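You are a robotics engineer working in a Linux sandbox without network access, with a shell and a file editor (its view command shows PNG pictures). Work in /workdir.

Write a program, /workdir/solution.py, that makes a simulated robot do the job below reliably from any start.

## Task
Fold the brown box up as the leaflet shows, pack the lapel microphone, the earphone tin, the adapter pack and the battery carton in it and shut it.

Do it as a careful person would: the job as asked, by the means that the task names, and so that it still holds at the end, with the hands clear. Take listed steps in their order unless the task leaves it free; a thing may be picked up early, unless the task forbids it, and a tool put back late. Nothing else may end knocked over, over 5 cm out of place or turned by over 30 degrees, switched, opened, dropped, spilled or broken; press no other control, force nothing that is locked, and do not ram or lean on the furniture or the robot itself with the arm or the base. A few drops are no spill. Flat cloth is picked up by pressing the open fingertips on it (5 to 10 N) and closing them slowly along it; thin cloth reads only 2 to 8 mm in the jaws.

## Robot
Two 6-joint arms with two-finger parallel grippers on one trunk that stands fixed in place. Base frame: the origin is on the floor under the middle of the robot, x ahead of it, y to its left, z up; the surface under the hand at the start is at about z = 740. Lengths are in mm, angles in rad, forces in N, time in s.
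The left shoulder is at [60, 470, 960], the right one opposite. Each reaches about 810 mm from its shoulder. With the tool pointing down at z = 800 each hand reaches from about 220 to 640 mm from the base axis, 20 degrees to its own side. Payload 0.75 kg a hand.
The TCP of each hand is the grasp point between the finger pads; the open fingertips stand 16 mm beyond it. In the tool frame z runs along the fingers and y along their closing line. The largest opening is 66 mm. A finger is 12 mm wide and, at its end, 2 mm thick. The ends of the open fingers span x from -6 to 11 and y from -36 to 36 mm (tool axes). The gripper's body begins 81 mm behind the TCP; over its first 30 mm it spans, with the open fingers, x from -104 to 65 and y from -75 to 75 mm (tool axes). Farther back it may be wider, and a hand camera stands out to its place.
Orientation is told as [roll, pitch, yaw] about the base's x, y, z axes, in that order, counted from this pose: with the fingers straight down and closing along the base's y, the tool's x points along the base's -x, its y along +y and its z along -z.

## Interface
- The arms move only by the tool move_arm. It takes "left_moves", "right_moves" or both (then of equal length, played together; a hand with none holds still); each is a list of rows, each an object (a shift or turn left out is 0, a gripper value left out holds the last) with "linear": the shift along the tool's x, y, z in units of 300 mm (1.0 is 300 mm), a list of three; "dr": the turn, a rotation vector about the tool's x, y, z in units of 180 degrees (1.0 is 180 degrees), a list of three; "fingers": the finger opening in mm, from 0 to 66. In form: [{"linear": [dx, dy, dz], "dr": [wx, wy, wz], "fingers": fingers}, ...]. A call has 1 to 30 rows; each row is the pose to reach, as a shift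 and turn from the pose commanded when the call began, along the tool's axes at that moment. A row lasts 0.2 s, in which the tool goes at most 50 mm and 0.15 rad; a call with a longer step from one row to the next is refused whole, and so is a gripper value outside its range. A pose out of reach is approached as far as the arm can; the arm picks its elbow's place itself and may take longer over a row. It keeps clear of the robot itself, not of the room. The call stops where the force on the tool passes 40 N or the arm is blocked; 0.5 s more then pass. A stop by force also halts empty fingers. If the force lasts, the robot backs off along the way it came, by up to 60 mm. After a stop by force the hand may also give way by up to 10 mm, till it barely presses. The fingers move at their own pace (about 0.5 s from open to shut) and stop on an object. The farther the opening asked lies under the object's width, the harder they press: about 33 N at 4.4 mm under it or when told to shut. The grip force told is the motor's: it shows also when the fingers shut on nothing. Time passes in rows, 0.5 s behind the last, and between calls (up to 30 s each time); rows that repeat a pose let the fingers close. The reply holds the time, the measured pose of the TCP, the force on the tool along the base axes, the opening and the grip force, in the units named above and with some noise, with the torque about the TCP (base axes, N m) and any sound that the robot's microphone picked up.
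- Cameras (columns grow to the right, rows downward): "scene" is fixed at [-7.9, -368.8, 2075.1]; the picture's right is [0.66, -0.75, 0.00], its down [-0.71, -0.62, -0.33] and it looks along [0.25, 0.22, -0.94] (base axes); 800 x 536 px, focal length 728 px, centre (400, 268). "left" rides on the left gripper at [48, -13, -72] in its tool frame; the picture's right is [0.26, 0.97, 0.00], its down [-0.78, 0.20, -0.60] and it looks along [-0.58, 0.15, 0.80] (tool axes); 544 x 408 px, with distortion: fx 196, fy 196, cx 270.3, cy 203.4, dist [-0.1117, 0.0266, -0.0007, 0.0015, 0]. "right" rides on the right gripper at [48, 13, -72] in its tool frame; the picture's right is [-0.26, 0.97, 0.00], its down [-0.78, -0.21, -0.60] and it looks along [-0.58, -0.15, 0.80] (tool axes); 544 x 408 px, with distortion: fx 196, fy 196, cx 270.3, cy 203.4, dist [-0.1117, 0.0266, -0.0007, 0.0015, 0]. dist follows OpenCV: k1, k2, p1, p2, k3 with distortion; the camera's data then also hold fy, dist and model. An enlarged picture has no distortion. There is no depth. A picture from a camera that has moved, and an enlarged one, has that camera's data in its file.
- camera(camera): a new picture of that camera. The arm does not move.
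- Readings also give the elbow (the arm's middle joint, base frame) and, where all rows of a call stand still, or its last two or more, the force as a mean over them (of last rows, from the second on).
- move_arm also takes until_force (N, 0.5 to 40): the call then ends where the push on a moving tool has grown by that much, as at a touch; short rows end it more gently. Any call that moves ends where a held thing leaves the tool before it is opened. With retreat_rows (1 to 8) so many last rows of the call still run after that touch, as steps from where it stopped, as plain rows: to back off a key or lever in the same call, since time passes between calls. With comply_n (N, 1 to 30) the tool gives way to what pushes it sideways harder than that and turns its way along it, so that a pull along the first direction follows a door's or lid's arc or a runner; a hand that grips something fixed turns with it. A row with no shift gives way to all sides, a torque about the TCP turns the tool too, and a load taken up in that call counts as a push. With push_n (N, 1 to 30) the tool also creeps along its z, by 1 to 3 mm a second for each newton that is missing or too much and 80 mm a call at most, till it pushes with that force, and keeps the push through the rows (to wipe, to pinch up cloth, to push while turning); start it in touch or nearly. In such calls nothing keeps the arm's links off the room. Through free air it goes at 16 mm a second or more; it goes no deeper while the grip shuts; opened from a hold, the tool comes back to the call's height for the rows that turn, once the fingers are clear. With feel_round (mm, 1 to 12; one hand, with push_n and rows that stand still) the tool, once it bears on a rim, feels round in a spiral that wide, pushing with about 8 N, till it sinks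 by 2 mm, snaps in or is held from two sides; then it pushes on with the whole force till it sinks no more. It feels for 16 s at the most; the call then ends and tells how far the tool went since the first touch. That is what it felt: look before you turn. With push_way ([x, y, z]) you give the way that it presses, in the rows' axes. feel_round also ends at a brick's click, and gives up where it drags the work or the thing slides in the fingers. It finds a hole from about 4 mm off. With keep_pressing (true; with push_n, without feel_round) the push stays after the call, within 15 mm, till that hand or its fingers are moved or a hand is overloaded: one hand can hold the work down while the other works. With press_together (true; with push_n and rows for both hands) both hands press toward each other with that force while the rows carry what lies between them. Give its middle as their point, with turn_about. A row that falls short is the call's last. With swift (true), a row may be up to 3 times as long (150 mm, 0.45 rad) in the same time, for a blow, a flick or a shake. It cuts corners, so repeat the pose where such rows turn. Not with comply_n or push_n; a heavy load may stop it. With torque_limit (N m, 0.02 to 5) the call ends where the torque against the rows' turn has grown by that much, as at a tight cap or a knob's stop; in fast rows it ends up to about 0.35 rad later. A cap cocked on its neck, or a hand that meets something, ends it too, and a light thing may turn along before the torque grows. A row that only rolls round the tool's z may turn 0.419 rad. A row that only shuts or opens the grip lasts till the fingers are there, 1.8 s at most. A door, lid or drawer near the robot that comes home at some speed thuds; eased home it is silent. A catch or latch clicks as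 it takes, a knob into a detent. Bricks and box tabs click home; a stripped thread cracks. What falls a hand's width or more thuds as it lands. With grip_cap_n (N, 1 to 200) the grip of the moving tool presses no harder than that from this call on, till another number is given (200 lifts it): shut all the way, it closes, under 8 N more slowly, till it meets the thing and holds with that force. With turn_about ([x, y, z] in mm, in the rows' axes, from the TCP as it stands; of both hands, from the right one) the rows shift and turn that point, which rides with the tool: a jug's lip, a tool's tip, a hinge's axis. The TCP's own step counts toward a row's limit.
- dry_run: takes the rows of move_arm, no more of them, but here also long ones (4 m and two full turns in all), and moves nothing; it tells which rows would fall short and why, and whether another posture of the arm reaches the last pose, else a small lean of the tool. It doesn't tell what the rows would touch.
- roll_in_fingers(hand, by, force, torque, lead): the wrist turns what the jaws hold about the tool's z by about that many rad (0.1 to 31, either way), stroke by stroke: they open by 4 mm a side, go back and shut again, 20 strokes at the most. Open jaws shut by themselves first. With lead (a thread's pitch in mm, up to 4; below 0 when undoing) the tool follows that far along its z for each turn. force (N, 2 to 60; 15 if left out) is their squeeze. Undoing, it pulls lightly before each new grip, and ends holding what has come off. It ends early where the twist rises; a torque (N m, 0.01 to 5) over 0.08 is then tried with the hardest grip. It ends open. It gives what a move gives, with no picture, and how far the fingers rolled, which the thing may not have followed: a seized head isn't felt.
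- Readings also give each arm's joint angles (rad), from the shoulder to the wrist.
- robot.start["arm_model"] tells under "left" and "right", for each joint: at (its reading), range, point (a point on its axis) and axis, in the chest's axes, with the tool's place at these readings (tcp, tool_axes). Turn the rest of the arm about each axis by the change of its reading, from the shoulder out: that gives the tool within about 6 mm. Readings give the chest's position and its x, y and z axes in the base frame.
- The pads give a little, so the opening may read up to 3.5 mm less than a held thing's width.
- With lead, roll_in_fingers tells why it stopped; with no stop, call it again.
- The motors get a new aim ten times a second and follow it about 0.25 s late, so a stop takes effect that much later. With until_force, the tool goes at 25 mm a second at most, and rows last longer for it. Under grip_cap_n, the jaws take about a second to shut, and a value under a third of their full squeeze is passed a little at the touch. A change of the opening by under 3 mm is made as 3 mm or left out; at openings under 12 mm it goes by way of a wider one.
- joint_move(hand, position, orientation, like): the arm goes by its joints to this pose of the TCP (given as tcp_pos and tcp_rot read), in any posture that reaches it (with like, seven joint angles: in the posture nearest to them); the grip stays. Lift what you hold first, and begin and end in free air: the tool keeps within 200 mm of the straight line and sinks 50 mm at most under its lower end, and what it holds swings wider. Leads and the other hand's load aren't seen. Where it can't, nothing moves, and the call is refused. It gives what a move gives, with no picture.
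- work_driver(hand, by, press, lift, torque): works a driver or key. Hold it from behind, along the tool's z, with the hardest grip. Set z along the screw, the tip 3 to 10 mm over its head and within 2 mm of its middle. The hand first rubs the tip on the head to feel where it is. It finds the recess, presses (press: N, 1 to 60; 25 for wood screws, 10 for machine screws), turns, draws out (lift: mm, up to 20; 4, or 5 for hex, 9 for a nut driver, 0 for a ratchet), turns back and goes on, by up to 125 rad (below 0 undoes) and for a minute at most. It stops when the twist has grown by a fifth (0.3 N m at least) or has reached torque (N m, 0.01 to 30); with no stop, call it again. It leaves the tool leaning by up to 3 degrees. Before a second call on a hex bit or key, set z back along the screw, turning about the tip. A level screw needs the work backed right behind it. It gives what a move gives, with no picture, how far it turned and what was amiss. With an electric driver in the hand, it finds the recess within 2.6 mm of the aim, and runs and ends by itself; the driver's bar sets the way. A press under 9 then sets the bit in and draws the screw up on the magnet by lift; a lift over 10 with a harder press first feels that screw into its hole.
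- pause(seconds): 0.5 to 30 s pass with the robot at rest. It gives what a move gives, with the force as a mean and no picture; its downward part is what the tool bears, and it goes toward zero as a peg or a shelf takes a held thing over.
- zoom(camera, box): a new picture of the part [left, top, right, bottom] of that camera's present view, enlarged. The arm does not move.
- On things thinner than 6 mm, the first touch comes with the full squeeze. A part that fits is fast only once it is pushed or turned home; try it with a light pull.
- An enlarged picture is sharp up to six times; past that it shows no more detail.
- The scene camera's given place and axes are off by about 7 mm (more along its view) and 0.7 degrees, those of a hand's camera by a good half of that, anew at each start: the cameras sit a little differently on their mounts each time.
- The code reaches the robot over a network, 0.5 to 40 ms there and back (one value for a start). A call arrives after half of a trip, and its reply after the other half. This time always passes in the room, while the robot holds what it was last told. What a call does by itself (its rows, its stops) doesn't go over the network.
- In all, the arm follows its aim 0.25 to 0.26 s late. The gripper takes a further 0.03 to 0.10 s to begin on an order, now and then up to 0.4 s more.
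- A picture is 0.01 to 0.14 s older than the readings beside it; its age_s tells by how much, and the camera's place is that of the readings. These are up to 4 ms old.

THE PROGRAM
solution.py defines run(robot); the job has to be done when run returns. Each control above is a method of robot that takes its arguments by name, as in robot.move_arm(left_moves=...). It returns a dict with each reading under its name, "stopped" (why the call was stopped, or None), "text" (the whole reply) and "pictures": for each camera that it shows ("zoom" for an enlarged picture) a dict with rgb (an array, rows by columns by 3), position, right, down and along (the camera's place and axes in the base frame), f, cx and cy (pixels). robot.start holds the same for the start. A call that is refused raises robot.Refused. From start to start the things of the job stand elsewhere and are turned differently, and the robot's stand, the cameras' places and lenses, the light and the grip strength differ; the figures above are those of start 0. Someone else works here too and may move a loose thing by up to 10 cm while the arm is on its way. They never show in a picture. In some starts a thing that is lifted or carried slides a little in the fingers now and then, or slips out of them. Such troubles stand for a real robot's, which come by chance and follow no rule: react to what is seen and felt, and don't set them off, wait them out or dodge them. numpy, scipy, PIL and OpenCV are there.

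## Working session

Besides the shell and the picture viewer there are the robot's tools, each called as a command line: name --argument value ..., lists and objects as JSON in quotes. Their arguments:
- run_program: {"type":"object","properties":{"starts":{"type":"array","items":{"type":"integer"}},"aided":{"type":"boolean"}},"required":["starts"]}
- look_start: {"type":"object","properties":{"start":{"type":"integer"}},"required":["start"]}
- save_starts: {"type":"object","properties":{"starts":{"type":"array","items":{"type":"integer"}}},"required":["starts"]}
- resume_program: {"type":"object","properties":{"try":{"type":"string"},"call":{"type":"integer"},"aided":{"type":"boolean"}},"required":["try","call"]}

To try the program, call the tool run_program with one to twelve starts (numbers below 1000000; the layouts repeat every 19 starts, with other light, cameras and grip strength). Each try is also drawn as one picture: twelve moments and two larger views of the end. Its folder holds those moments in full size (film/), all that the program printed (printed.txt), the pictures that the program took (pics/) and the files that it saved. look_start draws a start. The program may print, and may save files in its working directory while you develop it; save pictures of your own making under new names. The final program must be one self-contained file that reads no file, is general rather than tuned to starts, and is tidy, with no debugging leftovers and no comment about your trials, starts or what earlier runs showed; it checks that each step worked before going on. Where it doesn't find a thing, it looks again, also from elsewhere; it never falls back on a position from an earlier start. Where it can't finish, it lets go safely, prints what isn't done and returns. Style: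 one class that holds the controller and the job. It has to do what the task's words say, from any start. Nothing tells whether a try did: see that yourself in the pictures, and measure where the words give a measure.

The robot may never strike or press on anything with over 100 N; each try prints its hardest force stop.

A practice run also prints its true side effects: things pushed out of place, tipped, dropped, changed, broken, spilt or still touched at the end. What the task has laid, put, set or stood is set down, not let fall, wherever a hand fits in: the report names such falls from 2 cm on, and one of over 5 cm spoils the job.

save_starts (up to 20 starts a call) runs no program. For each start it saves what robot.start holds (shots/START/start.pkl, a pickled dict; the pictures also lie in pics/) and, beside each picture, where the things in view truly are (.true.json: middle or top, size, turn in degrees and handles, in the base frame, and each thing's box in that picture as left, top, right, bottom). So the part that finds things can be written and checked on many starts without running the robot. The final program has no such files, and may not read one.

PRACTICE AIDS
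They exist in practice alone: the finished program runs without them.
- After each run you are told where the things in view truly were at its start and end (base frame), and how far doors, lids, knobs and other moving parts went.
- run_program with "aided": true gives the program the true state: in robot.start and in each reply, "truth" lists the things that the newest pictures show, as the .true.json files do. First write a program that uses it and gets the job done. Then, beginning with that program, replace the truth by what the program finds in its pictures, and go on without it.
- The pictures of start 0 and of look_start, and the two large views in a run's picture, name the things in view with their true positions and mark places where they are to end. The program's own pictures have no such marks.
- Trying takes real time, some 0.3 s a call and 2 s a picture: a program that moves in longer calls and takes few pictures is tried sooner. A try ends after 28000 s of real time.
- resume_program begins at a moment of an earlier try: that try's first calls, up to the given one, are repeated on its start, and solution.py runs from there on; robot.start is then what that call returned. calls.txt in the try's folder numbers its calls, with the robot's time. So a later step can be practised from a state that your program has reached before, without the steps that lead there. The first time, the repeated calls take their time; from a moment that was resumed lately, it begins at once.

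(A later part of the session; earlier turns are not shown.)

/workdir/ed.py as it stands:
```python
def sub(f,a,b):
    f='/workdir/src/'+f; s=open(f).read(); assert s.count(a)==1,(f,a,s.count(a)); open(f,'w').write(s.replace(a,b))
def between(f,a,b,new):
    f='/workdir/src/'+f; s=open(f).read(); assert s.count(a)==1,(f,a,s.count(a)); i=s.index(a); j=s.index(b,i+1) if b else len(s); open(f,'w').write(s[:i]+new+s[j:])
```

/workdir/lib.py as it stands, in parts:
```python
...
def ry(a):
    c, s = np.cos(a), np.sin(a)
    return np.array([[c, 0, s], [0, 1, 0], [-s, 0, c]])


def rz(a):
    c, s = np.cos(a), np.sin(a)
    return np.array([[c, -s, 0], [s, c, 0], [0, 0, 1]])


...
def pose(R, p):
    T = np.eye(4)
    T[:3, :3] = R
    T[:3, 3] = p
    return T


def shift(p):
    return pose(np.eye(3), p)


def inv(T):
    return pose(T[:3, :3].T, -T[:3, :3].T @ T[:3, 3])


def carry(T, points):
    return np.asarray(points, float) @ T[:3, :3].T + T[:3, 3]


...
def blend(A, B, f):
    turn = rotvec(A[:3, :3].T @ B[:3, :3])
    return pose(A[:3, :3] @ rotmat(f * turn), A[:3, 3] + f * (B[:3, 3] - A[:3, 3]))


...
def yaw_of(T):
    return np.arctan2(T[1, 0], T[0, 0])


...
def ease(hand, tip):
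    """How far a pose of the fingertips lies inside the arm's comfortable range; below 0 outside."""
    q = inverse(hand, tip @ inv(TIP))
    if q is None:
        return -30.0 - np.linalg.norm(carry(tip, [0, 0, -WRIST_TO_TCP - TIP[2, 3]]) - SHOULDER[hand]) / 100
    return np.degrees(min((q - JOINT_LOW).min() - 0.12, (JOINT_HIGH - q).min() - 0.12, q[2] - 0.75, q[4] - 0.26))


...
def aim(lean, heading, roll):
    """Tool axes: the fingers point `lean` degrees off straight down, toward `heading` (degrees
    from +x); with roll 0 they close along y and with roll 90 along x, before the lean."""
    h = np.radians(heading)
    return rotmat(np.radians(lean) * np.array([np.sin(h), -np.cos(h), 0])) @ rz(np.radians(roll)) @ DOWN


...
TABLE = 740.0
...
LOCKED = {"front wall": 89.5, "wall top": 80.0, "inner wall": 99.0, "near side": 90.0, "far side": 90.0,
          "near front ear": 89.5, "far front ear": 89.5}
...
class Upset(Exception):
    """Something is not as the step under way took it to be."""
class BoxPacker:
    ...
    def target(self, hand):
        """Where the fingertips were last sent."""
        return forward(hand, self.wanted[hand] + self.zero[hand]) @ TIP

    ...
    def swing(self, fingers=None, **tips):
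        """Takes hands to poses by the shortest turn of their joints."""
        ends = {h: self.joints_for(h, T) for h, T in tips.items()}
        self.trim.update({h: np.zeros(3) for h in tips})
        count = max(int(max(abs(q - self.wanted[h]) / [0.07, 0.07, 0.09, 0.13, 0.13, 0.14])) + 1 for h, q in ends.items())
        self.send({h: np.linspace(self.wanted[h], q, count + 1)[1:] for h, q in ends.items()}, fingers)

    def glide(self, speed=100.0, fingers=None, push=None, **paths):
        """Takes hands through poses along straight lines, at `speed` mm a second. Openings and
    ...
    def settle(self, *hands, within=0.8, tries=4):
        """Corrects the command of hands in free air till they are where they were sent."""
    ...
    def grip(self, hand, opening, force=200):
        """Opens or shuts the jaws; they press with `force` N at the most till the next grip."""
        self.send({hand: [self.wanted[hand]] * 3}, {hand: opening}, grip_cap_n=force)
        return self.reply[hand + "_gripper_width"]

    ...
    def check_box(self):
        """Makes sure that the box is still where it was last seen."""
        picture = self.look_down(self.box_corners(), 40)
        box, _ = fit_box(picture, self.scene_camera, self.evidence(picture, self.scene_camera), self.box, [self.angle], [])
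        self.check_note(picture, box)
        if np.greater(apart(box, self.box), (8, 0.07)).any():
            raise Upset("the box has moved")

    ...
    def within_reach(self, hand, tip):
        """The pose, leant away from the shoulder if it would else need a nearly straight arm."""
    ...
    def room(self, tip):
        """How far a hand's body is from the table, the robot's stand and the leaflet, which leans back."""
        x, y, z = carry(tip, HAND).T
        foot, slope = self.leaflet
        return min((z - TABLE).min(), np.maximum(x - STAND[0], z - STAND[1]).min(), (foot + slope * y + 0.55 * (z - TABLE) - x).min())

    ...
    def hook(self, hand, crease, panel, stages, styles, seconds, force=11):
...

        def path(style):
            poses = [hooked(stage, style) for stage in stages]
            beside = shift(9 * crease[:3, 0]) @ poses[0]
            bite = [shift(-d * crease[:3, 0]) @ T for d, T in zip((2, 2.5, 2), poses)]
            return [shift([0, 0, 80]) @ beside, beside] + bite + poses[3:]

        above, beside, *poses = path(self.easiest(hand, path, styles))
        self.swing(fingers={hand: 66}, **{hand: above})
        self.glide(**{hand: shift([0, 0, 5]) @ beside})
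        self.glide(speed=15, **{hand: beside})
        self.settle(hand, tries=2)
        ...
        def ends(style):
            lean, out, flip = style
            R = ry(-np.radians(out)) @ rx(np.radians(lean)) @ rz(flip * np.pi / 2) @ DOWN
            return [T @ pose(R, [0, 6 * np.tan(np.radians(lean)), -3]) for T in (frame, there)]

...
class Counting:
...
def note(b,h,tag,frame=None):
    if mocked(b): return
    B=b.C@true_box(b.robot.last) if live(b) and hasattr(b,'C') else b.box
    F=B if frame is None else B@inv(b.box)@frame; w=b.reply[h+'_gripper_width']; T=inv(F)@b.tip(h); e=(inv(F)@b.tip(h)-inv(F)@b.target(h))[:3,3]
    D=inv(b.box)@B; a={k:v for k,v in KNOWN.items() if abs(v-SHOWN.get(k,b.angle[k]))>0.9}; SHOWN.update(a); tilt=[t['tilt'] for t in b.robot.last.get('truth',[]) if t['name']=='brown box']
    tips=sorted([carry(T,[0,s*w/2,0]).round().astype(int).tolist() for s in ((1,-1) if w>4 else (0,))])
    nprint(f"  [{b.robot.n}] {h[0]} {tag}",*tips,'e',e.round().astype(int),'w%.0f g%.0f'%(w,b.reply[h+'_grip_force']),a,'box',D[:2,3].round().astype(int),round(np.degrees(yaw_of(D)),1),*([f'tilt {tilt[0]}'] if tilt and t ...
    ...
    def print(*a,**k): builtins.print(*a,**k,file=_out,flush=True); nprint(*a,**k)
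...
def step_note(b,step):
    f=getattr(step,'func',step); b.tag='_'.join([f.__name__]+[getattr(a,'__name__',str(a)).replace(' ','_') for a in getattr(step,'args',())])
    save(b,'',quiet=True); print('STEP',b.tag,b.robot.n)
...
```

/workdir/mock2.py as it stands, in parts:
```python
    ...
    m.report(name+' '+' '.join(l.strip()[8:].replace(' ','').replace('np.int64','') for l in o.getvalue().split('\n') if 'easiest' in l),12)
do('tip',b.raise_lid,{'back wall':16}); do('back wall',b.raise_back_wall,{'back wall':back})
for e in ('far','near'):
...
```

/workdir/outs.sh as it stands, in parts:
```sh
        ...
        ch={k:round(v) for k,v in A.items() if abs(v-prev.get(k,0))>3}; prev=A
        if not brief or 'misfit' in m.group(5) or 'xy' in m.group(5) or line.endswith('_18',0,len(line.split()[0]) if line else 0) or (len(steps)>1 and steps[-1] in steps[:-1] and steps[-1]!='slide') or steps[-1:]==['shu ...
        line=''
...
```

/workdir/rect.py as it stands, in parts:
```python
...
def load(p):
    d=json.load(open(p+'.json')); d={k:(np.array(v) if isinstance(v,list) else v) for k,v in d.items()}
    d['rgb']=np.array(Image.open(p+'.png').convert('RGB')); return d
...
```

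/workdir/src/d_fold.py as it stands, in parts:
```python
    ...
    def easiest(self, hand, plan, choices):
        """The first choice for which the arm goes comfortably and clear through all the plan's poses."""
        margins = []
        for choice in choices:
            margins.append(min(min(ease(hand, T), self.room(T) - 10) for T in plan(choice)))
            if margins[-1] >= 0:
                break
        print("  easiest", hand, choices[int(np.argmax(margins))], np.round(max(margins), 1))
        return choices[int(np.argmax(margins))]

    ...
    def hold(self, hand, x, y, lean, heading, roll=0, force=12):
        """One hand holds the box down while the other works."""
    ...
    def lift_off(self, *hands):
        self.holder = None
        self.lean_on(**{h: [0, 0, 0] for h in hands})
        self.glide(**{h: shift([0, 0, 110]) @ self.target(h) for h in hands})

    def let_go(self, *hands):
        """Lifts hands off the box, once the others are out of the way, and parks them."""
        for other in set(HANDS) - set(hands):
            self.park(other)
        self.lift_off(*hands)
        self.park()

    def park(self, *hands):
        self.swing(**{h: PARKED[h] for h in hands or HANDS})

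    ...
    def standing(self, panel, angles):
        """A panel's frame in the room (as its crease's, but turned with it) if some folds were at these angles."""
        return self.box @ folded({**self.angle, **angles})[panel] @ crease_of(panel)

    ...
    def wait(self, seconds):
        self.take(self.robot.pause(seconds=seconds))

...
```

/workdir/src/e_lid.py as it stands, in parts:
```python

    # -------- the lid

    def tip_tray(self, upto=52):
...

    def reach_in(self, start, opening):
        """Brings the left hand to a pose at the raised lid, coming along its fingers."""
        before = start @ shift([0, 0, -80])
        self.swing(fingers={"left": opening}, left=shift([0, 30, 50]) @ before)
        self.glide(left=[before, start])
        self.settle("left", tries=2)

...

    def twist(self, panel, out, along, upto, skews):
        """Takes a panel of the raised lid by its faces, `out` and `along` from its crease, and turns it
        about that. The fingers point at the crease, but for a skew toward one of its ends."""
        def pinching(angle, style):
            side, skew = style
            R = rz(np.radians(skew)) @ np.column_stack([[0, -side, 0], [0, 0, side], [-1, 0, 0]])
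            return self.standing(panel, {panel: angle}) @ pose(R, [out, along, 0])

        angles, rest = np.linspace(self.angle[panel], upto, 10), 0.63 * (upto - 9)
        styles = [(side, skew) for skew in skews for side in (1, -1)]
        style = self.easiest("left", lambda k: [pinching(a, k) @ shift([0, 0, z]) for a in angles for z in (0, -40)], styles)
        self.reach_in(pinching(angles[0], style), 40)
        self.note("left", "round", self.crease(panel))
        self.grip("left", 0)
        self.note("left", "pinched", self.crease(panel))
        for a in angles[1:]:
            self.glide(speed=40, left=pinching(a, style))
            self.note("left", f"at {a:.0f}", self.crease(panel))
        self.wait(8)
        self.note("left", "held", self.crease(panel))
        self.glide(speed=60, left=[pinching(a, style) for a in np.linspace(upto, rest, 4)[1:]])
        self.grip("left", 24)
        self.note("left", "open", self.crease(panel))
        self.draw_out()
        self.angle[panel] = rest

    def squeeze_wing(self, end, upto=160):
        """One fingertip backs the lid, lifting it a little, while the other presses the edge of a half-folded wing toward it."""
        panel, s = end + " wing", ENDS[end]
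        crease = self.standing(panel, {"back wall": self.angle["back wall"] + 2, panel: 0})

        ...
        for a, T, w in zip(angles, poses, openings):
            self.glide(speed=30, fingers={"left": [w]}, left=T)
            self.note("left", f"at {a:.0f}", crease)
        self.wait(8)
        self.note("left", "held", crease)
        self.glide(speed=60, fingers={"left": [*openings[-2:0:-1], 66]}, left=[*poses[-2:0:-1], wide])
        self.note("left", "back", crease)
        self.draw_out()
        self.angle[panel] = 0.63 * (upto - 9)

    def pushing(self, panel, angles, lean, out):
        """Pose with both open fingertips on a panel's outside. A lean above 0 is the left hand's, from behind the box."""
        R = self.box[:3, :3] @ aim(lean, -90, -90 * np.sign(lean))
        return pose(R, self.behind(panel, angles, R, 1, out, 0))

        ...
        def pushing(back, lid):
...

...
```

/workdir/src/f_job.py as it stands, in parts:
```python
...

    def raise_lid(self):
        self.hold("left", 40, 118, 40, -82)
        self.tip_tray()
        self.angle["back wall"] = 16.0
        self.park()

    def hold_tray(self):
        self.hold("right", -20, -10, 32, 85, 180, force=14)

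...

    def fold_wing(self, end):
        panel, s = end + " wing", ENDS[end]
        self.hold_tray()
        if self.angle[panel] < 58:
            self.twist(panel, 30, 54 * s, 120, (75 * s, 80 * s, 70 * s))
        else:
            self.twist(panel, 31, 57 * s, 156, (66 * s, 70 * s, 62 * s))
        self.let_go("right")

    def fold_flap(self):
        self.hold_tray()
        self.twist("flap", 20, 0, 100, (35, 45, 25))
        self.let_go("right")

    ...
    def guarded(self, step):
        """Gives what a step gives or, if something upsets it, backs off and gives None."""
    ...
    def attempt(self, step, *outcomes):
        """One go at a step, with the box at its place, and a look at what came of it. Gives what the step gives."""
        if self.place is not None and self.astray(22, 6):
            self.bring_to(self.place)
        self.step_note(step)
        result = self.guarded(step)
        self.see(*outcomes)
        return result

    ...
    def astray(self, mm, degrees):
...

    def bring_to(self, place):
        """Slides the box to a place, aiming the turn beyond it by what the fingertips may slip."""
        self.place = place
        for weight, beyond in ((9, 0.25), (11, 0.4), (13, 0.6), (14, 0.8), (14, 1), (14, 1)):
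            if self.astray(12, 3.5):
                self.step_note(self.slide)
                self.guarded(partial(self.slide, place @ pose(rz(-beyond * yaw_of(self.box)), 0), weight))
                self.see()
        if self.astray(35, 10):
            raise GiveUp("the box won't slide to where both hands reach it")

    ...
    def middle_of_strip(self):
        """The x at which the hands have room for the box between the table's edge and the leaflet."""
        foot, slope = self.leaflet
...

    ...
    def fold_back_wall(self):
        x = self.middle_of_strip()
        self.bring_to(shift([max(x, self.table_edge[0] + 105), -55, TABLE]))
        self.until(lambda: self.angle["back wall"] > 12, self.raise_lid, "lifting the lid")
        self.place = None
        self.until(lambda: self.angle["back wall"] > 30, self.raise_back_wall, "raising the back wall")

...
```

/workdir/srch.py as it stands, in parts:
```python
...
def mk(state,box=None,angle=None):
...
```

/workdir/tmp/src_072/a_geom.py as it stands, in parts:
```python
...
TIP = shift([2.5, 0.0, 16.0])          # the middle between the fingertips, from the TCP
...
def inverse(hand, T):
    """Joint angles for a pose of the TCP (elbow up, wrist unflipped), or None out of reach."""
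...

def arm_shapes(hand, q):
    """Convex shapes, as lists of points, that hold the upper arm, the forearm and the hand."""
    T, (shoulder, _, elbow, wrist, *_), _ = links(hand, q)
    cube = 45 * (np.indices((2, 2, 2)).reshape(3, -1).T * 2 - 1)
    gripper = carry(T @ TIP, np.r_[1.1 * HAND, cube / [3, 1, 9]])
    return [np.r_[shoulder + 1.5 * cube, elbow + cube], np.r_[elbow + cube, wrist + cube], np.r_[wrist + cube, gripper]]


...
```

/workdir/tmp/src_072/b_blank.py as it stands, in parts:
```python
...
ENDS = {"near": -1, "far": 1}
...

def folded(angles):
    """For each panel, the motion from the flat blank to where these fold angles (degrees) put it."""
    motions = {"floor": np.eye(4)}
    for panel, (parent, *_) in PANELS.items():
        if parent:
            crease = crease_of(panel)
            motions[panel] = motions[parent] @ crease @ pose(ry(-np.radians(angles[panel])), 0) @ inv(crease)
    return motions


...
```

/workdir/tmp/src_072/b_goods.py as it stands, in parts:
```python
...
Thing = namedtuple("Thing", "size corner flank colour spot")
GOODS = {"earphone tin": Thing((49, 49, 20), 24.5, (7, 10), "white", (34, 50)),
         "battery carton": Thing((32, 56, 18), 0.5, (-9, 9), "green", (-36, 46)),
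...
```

```bash
cd /workdir && cp -r src tmp/src_078 && python3 - <<'E'
from ed import *
between('e_lid.py','    # -------- the lid\n','    def reach_in(','''    # -------- the tray as a whole

    def take_side(self, boxes):
        """The right hand takes the tray's near side by its faces. Gives the hand's poses for some poses of the tray."""
        def plan(style):
            poses = [pose(rz(yaw_of(box)) @ aim(*style), carry(box, [-96.5, 5, 27])) for box in boxes]
            return [shift([0, 0, 80]) @ poses[0], *poses]

        above, *poses = plan(self.easiest("right", plan, [(lean, 90, roll) for lean in range(6, 37, 6) for roll in (90, -90)]))
        self.swing(fingers={"right": 36}, right=above)
        self.check_box()
        self.glide(right=poses[0])
        self.settle("right")
        self.grip("right", 0, 16)
        self.note("right", "pinched")
        return poses

    def leave_side(self):
        self.grip("right", 30, 16)
        self.note("right", "open")
        self.glide(right=self.within_reach("right", shift([0, 0, 90]) @ self.target("right")))
        self.grip("right", 66)
        self.park()

    def tow(self, goal):
        """Draws the tray over the table to a pose."""
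        self.glide(speed=50, right=self.take_side([blend(self.box, goal, f) for f in np.linspace(0, 1, 5)]))
        self.settle("right", tries=2)
        self.box = goal
        self.note("right", "towed")
        self.leave_side()

    def tip_tray(self):
        """Tips the tray while the left hand holds the back wall down. Set down again, the tray lifts
        the back wall and the lid off the table."""
        crease = self.crease("back wall")
        self.hold("left", 40, 118, 40, -82)
        poses = self.take_side([crease @ pose(ry(a), 0) @ inv(crease) @ self.box for a in np.radians(np.linspace(0, 52, 8))])
        self.glide(speed=40, right=poses[1:])
        self.note("right", "up")
        self.wait(6)
        self.glide(speed=60, right=poses[:1:-1])
        self.note("right", "back")
        self.lift_off("left")
        self.glide(speed=40, right=poses[1::-1])
        self.angle["back wall"] = 16.0
        self.leave_side()

    # -------- the lid

''')
between('e_lid.py','    def reach_in(','    def pushing(','''    def twist(self, panel, out, along, upto, skews):
        """Takes a panel of the raised lid by its faces, `out` and `along` from its crease, and turns it
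        about that. The fingers point at the crease, but for a skew toward one of its ends."""
        def pinching(angle, style):
            side, skew = style
            R = rz(np.radians(skew)) @ np.column_stack([[0, -side, 0], [0, 0, side], [-1, 0, 0]])
            return self.standing(panel, {panel: angle}) @ pose(R, [out, along, 0])

        angles, rest = np.linspace(self.angle[panel], upto, 10), sprung_back(upto)
        styles = [(side, skew) for skew in skews for side in (1, -1)]
        style = self.easiest("left", lambda k: [pinching(a, k) @ shift([0, 0, z]) for a in angles for z in (0, -40)], styles)
        start, *poses = [pinching(a, style) for a in angles]
        before, after = [T @ shift([0, 0, -80]) for T in (start, pinching(rest, style))]
        self.swing(fingers={"left": 40}, left=shift([0, 30, 50]) @ before)
        self.glide(left=[before, start])
        self.settle("left", tries=2)
        self.note("left", "round", self.crease(panel))
        if self.grip("left", 0) > 12:
            raise Upset(f"the jaws have the {panel} askew")
        self.note("left", "pinched", self.crease(panel))
        self.glide(speed=40, left=poses)
        self.note("left", "turned", self.crease(panel))
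        self.wait(8)
        self.glide(speed=60, left=[pinching(a, style) for a in np.linspace(upto, rest, 4)[1:]])
        self.grip("left", 24)
        self.note("left", "open", self.crease(panel))
        self.glide(left=[after, shift([0, 30, 50]) @ after])
        self.angle[panel] = rest

''')
between('f_job.py','    def raise_lid(','    def hold_tray(','')
between('f_job.py','    def fold_wing(','    def fold_flap(','''    def fold_wing(self, end):
        """It takes two holds: the one that reaches a flat wing would meet the lid before the wing is far enough over."""
        panel, s = end + " wing", ENDS[end]
        self.hold_tray()
        if self.angle[panel] < 58:
            self.twist(panel, 30, 54 * s, 120, (75 * s, 80 * s, 70 * s))
        else:
            self.twist(panel, 31, 57 * s, 157 if self.angle[panel] < 80 else 162, (66 * s, 70 * s, 62 * s))
        self.let_go("right")

''')
sub('f_job.py','''        if self.place is not None and self.astray(22, 6):''','''        if self.angle["lid"] < 30 and self.astray(22, 6):''')
sub('f_job.py','''        """Slides the box to a place, aiming the turn beyond it by what the fingertips may slip."""''','''        """Brings the box to a place. Sliding the blank, it aims the turn beyond that by what the fingertips may slip."""''')
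sub('f_job.py','''                self.step_note(self.slide)
                self.guarded(partial(self.slide, place @ pose(rz(-beyond * yaw_of(self.box)), 0), weight))
''','''                self.step_note(self.tow if self.locked else self.slide)
                aimed = place @ pose(rz(-beyond * yaw_of(self.box)), 0)
                self.guarded(partial(self.tow, place) if self.locked else partial(self.slide, aimed, weight))
''')
sub('f_job.py','''self.raise_lid, "lifting the lid")
        self.place = None
''','''self.tip_tray, "lifting the lid")
''')
sub('d_fold.py','self.angle[panel] = 0.63 * (upto - 9)','self.angle[panel] = sprung_back(upto)')
sub('b_blank.py','''def folded(angles):''','''def sprung_back(angle):
    """The angle at which a panel rests after it was held at another for some seconds."""
    return 0.63 * (angle - 9)


def folded(angles):''')
between('b_goods.py','GOODS = {','FOOT =','''GOODS = {"lapel microphone": Thing((46, 82, 21), 8.0, (-4.5, 4.5), "blue", (34, -26)),
         "earphone tin": Thing((49, 49, 20), 24.5, (7, 10), "white", (34, 50)),
         "adapter pack": Thing((36, 74, 20), 0.5, (-10, 10), "yellow", (-36, -29)),
         "battery carton": Thing((32, 56, 18), 0.5, (-9, 9), "green", (-36, 46))}
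''')
E
sed -i 's/b.raise_lid/b.tip_tray/' mock2.py; sed -i "s/^do('tip'/g=b.box.copy(); b.box=shift([0,145,0])@g; do('tow',lambda:b.tow(g)); do('tip'/" mock2.py; ./mk.sh e15.py; cat e15.py; for a in "400 600" "430 640" "380 560" "430 700 -40 4 36" "400 600 -70 -4 42"; do echo $a; python3 mock2.py $a; done; grep -h "^SEE.*fold_front_roll" runs/07[012]*/out.txt | awk '{print $4}' | tr -d '[.' | sort -n | tr '\n' ' '
```

```text
def run(robot):
    begin(robot).job()
400 600
tow right(12,90,-90)1.8 {'right lim': (11.9, 5)}
tip left(40,(-82))14.3 right(6,90,90)23.6 {}
back wall right(32,(85))10.4 {}
twist far right(32,(85))10.4 left(-1,75)15.2 {}
squeeze far right(32,(85))10.4 left(1,66)8.3 {'l flap/rail': (2.2, 64)}
twist near right(32,(85))10.4 left(-1,-75)6.5 {}
squeeze near right(32,(85))10.4 left(1,-66)13.7 {'l flap/rail': (1.0, 97)}
flap right(32,(85))10.4 left(1,25)0.1 {'left lim': (1.5, 114)}
430 640
tow right(18,90,90)3.2 {'right lim': (11.9, 4)}
tip left(40,(-82))15.8 right(6,90,90)20.5 {}
back wall right(32,(85))13.8 {}
twist far right(32,(85))13.8 left(-1,75)6.2 {}
squeeze far right(32,(85))13.8 left(1,66)10.4 {'l flap/rail': (2.2, 63)}
twist near right(32,(85))13.8 left(-1,-75)9.4 {}
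squeeze near right(32,(85))13.8 left(1,-66)16.1 {'l flap/rail': (1.0, 96)}
flap right(32,(85))13.8 left(-1,25)4.1 {}
380 560
tow right(12,90,90)4.0 {}
tip left(40,(-82))12.5 right(6,90,90)17.5 {}
back wall right(32,(85))8.3 {}
twist far right(32,(85))8.3 left(1,75)1.3 {'left lim': (3.6, 44)}
squeeze far right(32,(85))8.3 left(1,66)7.0 {'l flap/rail': (2.2, 64)}
twist near right(32,(85))8.3 left(-1,-75)4.3 {}
squeeze near right(32,(85))8.3 left(1,-66)12.2 {'l flap/rail': (1.2, 97)}
flap right(32,(85))8.3 left(-1,25)0.5 {}
430 700 -40 4 36
tow right(24,90,90)6.5 {}
tip left(40,(-82))13.4 right(6,90,90)19.3 {}
back wall right(32,(85))17.2 {}
twist far right(32,(85))17.2 left(1,75)3.0 {'left lim': (4.8, 44)}
squeeze far right(32,(85))17.2 left(1,66)9.3 {'l flap/rail': (2.2, 64)}
twist near right(32,(85))17.2 left(-1,-75)8.4 {}
squeeze near right(32,(85))17.2 left(1,-66)10.3 {'l flap/rail': (1.0, 97)}
flap right(32,(85))17.2 left(-1,25)-0.8 {}
400 600 -70 -4 42
tow right(12,90,90)4.1 {}
tip left(40,(-82))15.8 right(6,90,90)24.7 {}
back wall right(32,(85))7.4 {}
twist far right(32,(85))7.4 left(-1,80)12.6 {}
squeeze far right(32,(85))7.4 left(1,66)7.5 {'l flap/rail': (2.5, 64)}
twist near right(32,(85))7.4 left(-1,-75)8.0 {}
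squeeze near right(32,(85))7.4 left(1,-66)19.6 {'l flap/rail': (1.2, 96)}
flap right(32,(85))7.4 left(1,25)1.4 {'left lim': (1.3, 112)}
430 434 436 438 439 442 443 443 444 444 449 449 
```

```bash
cd /workdir && cat > tmp/fl.py <<'E'
import sys; sys.path.insert(0,'/workdir')
from srch import *
A={**LOCKED,'near back ear':87,'far back ear':87,'near wing':90,'far wing':90}
def margins(x,y,yaw,back,panel,out,along,a0,upto,skews,foot):
    b,m=mk('045_start14/state_553.pkl',pose(rz(np.radians(yaw)),[x,y,740]),{**A,'back wall':back}); b.leaflet=(foot,0)
    res={}
    for side in (1,-1):
        r=[]
        for skew in skews:
            R=rz(np.radians(skew))@np.column_stack([[0,-side,0],[0,0,side],[-1,0,0]])
            P=lambda a:b.standing(panel,{panel:a})@pose(R,[out,along,0])
            ps=[P(a) for a in np.linspace(a0,upto,10)]
            ap=[T@shift([0,0,-z]) for T in (P(a0),P(sprung_back(upto))) for z in (40,80)]
            up=[shift([0,30,50])@T for T in ap[1::2]]
            f=lambda L:round(min(min(ease('left',T),b.room(T)-10) for T in L))
            r.append((f(ps),f(ap),f(up)))
        res[side]=r
    return res
for c in [(400,-55,0,39),(430,-55,0,39),(380,-55,0,39)]:
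    print(c)
    for k,v in margins(*c,'flap',20,0,0,100,range(-10,71,10),c[0]+190).items(): print('  flap',k,v)
    for k,v in margins(*c,'far wing',30,54,0,120,range(60,91,5),c[0]+190).items(): print('  far',k,v)
    for k,v in margins(*c,'near wing',30,-54,0,120,range(-60,-91,-5),c[0]+190).items(): print('  near',k,v)
E
python3 tmp/fl.py
```

```text
(400, -55, 0, 39)
  flap 1 [(-9, 11, 7), (-9, 15, 10), (-7, 20, 13), (-4, 24, 16), (-6, 16, 21), (-7, 10, 9), (-4, -2, -6), (15, 10, 8), (25, 6, 10)]
  flap -1 [(-6, 18, 11), (4, 30, 23), (14, 36, 34), (9, 25, 36), (-6, 16, 26), (-7, 10, 10), (-11, -4, -1), (-8, 9, 8), (-4, 13, 9)]
  far 1 [(-10, -36, -36), (-6, -11, -14), (-3, -7, -10), (0, -3, -6), (3, 1, -3), (6, 4, 0), (9, 7, 3)]
  far -1 [(-26, -42, -36), (-15, -23, -20), (-2, -3, 2), (10, 13, 15), (19, 21, 25), (23, 26, 32), (26, 29, 37)]
  near 1 [(-11, -11, -11), (-8, 5, 1), (-2, 9, 6), (0, 13, 9), (-6, 17, 11), (-10, 21, 12), (-11, 23, 12)]
  near -1 [(-9, -8, 0), (-7, 6, 10), (-1, 10, 14), (6, 13, 17), (14, 18, 22), (21, 22, 26), (28, 27, 30)]
(430, -55, 0, 39)
  flap 1 [(-15, 9, 5), (-9, 13, 8), (-8, 19, 12), (-6, 26, 16), (-4, 17, 23), (-9, 12, 11), (-10, -10, 3), (10, 13, 12), (25, 14, 12)]
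  flap -1 [(-20, 11, 6), (1, 26, 20), (12, 37, 33), (12, 26, 39), (-4, 17, 27), (-10, 12, 12), (-12, -12, 3), (-7, 12, 12), (-4, 16, 12)]
  far 1 [(-36, -36, -37), (-14, -36, -36), (-9, -15, -27), (-5, -8, -12), (-2, -3, -7), (2, 0, -3), (5, 4, 0)]
  far -1 [(-36, -42, -37), (-21, -36, -36), (-2, -23, -36), (8, 2, -3), (13, 15, 12), (17, 20, 23), (21, 24, 31)]
  near 1 [(-12, 3, 4), (-5, 10, 13), (2, 13, 14), (1, 18, 14), (-4, 22, 14), (-8, 25, 13), (-11, 22, 13)]
  near -1 [(-9, 6, 6), (-5, 11, 14), (2, 14, 18), (9, 18, 22), (16, 23, 26), (23, 28, 31), (30, 33, 36)]
(380, -55, 0, 39)
  flap 1 [(-9, 12, 8), (-8, 16, 10), (-6, 21, 13), (-1, 24, 15), (-8, 15, 18), (-9, 8, 7), (0, 4, -3), (17, 8, 6), (18, 4, 8)]
  flap -1 [(-3, 21, 13), (6, 31, 24), (14, 35, 34), (8, 24, 33), (-7, 15, 24), (-12, 8, 8), (-9, 2, -5), (-8, 7, 5), (-4, 12, 8)]
  far 1 [(-6, -12, -17), (-3, -8, -11), (0, -3, -7), (2, 0, -3), (5, 3, 0), (8, 6, 2), (11, 9, 5)]
  far -1 [(-26, -42, -26), (-15, -23, 0), (-2, -3, 13), (10, 13, 23), (22, 25, 31), (26, 29, 36), (24, 33, 41)]
  near 1 [(-7, -2, -5), (-10, 0, -11), (-4, 6, -1), (-1, 10, 5), (-7, 13, 8), (-11, 18, 10), (-10, 22, 11)]
  near -1 [(-8, -5, -4), (-10, 1, 8), (-3, 7, 11), (4, 10, 15), (12, 14, 19), (19, 19, 23), (25, 23, 27)]
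```

```bash
cd /workdir && python3 - <<'E'
from ed import *
between('e_lid.py','        angles, rest = np.linspace(self.angle[panel], upto, 10), sprung_back(upto)','        self.settle("left", tries=2)','''        def path(style):
            poses = [pinching(a, style) for a in (*np.linspace(self.angle[panel], upto, 10), *np.linspace(upto, sprung_back(upto), 4)[1:])]
            before, after = [T @ shift([0, 0, -80]) for T in (poses[0], poses[-1])]
            return [shift([0, 30, 50]) @ before, before, *poses, after, shift([0, 30, 50]) @ after]

        way = path(self.easiest("left", path, [(side, skew) for skew in skews for side in (-1, 1)]))
        coming, turning, easing, leaving = way[:3], way[3:12], way[12:15], way[15:]
        self.swing(fingers={"left": 40}, left=coming[0])
        self.glide(left=coming[1:])
''')
sub('e_lid.py','self.glide(speed=40, left=poses)','self.glide(speed=40, left=turning)')
sub('e_lid.py','left=[pinching(a, style) for a in np.linspace(upto, rest, 4)[1:]])','left=easing)')
sub('e_lid.py','''left=[after, shift([0, 30, 50]) @ after])
        self.angle[panel] = rest''','''left=leaving)
        self.angle[panel] = sprung_back(upto)''')
sub('f_job.py','(75 * s, 80 * s, 70 * s)','(78 * s, 82 * s, 86 * s)')
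sub('f_job.py','(35, 45, 25)','(10, 5, 15, 20, 70)')
E
./mk.sh e15.py; for a in "400 600" "430 640" "380 560" "430 700 -40 4 36" "400 600 -70 -4 42" "445 640 -55 -4 42"; do echo $a; python3 mock2.py $a | tail -5; done
```

```text
400 600
twist far right(32,(85))10.4 left(-1,78)17.6 {}
squeeze far right(32,(85))10.4 left(1,66)8.3 {'l flap/rail': (2.2, 64)}
twist near right(32,(85))10.4 left(-1,-78)10.9 {}
squeeze near right(32,(85))10.4 left(-1,-66)13.6 {'l flap/rail': (2.3, 96)}
flap right(32,(85))10.4 left(-1,10)13.5 {}
430 640
twist far right(32,(85))13.8 left(-1,78)6.7 {}
squeeze far right(32,(85))13.8 left(1,66)3.2 {'l flap/rail': (2.2, 63)}
twist near right(32,(85))13.8 left(-1,-78)13.6 {}
squeeze near right(32,(85))13.8 left(-1,-66)16.0 {'l flap/rail': (2.3, 95)}
flap right(32,(85))13.8 left(-1,10)12.1 {}
380 560
twist far right(32,(85))8.3 left(-1,78)6.8 {}
squeeze far right(32,(85))8.3 left(-1,66)0.1 GIVEUPthelefthandcan'treach[444.178.873.]-99 {}
twist near right(32,(85))8.3 left(-1,-78)8.9 {}
squeeze near right(32,(85))8.3 left(-1,-66)12.0 {'l flap/rail': (2.3, 87)}
flap right(32,(85))8.3 left(-1,10)14.2 {}
430 700 -40 4 36
twist far right(32,(85))17.2 left(-1,78)17.2 {}
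squeeze far right(32,(85))17.2 left(1,66)9.3 {'l flap/rail': (2.2, 63)}
twist near right(32,(85))17.2 left(-1,-78)12.8 {}
squeeze near right(32,(85))17.2 left(-1,-66)10.2 {'l flap/rail': (2.3, 95)}
flap right(32,(85))17.2 left(-1,10)17.1 {}
400 600 -70 -4 42
twist far right(32,(85))7.4 left(-1,78)0.7 {}
squeeze far right(32,(85))7.4 left(1,70)3.8 {'l flap/rail': (5.5, 63)}
twist near right(32,(85))7.4 left(-1,-78)12.3 {}
squeeze near right(32,(85))7.4 left(-1,-66)19.2 {'l flap/rail': (2.3, 95)}
flap right(32,(85))7.4 left(-1,10)8.6 {}
445 640 -55 -4 42
twist far right(32,(85))12.5 left(-1,86)-1.4 {}
squeeze far right(32,(85))12.5 left(-1,70)-36.1 GIVEUPthelefthandcan'treach[574.220.1011.]-99 {}
twist near right(32,(85))12.5 left(-1,-78)17.8 {}
squeeze near right(32,(85))12.5 left(-1,-66)18.8 {'l flap/rail': (2.3, 84)}
flap right(32,(85))12.5 left(-1,10)3.6 {}
```

```bash
cd /workdir && python3 - <<'E'
from ed import *
sub('e_lid.py','before, after = [T @ shift([0, 0, -80]) for T in (poses[0], poses[-1])]','before, after = [T @ shift([0, 0, -50]) for T in (poses[0], poses[-1])]')
sub('e_lid.py','return [shift([0, 30, 50]) @ before, before, *poses, after, shift([0, 30, 50]) @ after]','return [shift([-10, 40, 45]) @ before, before, *poses, after, shift([-10, 40, 45]) @ after]')
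sub('d_fold.py','''            margins.append(min(min(ease(hand, T), self.room(T) - 10) for T in plan(choice)))
''','''            poses = plan(choice)
            margins.append(min(min(ease(hand, T), self.room(T) - 10) for T in poses) - 25 * winds_round(hand, poses))
''')
sub('a_geom.py','''def arm_shapes(''','''def winds_round(hand, tips):
    """Whether a joint would have to pass its stop between some poses of the fingertips."""
    joints = [q for q in (inverse(hand, tip @ inv(TIP)) for tip in tips) if q is not None]
    return any(abs(a - b).max() > 3.5 for a, b in zip(joints, joints[1:]))


def arm_shapes(''')
E
./mk.sh e15.py; for a in "400 600" "430 640" "380 560" "430 700 -40 4 36" "400 600 -70 -4 42" "450 640 -55 -4 42" "460 640 -65 4 42"; do echo $a; python3 mock2.py $a | tail -5; done; python3 - <<'E'
import glob,pickle
E=[]
for d in sorted(glob.glob('/workdir/runs/0[67]*')):
    f=sorted(glob.glob(d+'/w_*.pkl'))
    if f:
        e,l=pickle.load(open(f[0],'rb'))['lines']; E.append((round(e[0]),round(l[0]+160*l[1])))
print(sorted(set(E)))
E
```

```text
400 600
twist far right(32,(85))10.4 left(-1,78)17.6 {}
squeeze far right(32,(85))10.4 left(1,66)8.3 {'l flap/rail': (2.5, 65)}
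twist near right(32,(85))10.4 left(-1,-78)10.9 {}
squeeze near right(32,(85))10.4 left(-1,-66)13.6 {'l flap/rail': (2.3, 96)}
flap right(32,(85))10.4 left(-1,10)13.5 {}
430 640
twist far right(32,(85))13.8 left(-1,78)11.4 {}
squeeze far right(32,(85))13.8 left(1,66)10.4 {'l flap/rail': (2.5, 64)}
twist near right(32,(85))13.8 left(-1,-78)13.6 {}
squeeze near right(32,(85))13.8 left(-1,-66)16.0 {'l flap/rail': (2.3, 95)}
flap right(32,(85))13.8 left(-1,10)12.1 {}
380 560
twist far right(32,(85))8.3 left(-1,78)6.8 {}
squeeze far right(32,(85))8.3 left(1,66)7.0 {'l flap/rail': (2.5, 64)}
twist near right(32,(85))8.3 left(-1,-78)8.9 {}
squeeze near right(32,(85))8.3 left(-1,-66)12.0 {'l flap/rail': (2.3, 95)}
flap right(32,(85))8.3 left(-1,10)14.2 {}
430 700 -40 4 36
twist far right(32,(85))17.2 left(-1,78)17.2 {}
squeeze far right(32,(85))17.2 left(1,66)9.3 {'l flap/rail': (2.2, 63)}
twist near right(32,(85))17.2 left(-1,-78)13.0 {}
squeeze near right(32,(85))17.2 left(-1,-66)10.2 {'l flap/rail': (2.3, 95)}
flap right(32,(85))17.2 left(-1,10)17.1 {}
400 600 -70 -4 42
twist far right(32,(85))7.4 left(-1,78)8.2 {}
squeeze far right(32,(85))7.4 left(1,66)6.1 {'l flap/rail': (2.5, 64)}
twist near right(32,(85))7.4 left(-1,-78)12.3 {}
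squeeze near right(32,(85))7.4 left(-1,-66)19.2 {'l flap/rail': (2.3, 95)}
flap right(32,(85))7.4 left(-1,10)8.6 {}
450 640 -55 -4 42
twist far right(32,(85))13.1 left(-1,86)2.6 {}
squeeze far right(32,(85))13.1 left(1,70)-16.5 {'l flap/rail': (5.5, 63)}
twist near right(32,(85))13.1 left(-1,-78)18.2 {}
squeeze near right(32,(85))13.1 left(-1,-66)18.5 {'l flap/rail': (2.3, 95)}
flap right(32,(85))13.1 left(-1,10)1.6 {}
460 640 -65 4 42
twist far right(32,(85))18.6 left(-1,78)11.1 {}
squeeze far right(32,(85))18.6 left(-1,66)1.7 {'l flap/rail': (1.2, 63)}
twist near right(32,(85))18.6 left(-1,-78)6.1 {}
squeeze near right(32,(85))18.6 left(-1,-66)14.6 {'l flap/rail': (2.3, 95)}
flap right(32,(85))18.6 left(-1,15)2.5 {}
[(198, 632), (198, 640), (202, 615), (202, 617), (222, 642), (236, 629), (238, 630), (238, 636), (238, 644), (240, 633), (240, 676), (242, 624), (242, 640), (242, 643), (244, 616), (244, 618), (244, 627), (244, 628), (244, 635), (244, 667), (244, 675), (244, 683), (244, 684), (246, 617), (246, 641), (246, 670), (246, 684), (248, 629), (248, 639), (248, 643), (248, 681), (250, 630), (250, 645), (250, 646), (286, 684), (294, 669), (294, 683), (298, 669), (342, 719), (342, 738), (344, 735), (346, 719), (346, 720), (348, 721)]
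```

```bash
cd /workdir && python3 - <<'E'
from ed import *
sub('f_job.py','''        x = self.middle_of_strip()
        self.bring_to(shift([max(x, self.table_edge[0] + 105), -55, TABLE]))
''','''        self.bring_to(shift([self.middle_of_strip(), -55, TABLE]))
''')
E
./mk.sh e15.py; sed -i "s/steps\[-1\]!='slide'/steps[-1]!='slide' and not(steps[-1].startswith('fold_wing') and steps.count(steps[-1])==2)/" outs.sh
```

```text
(no output)
```

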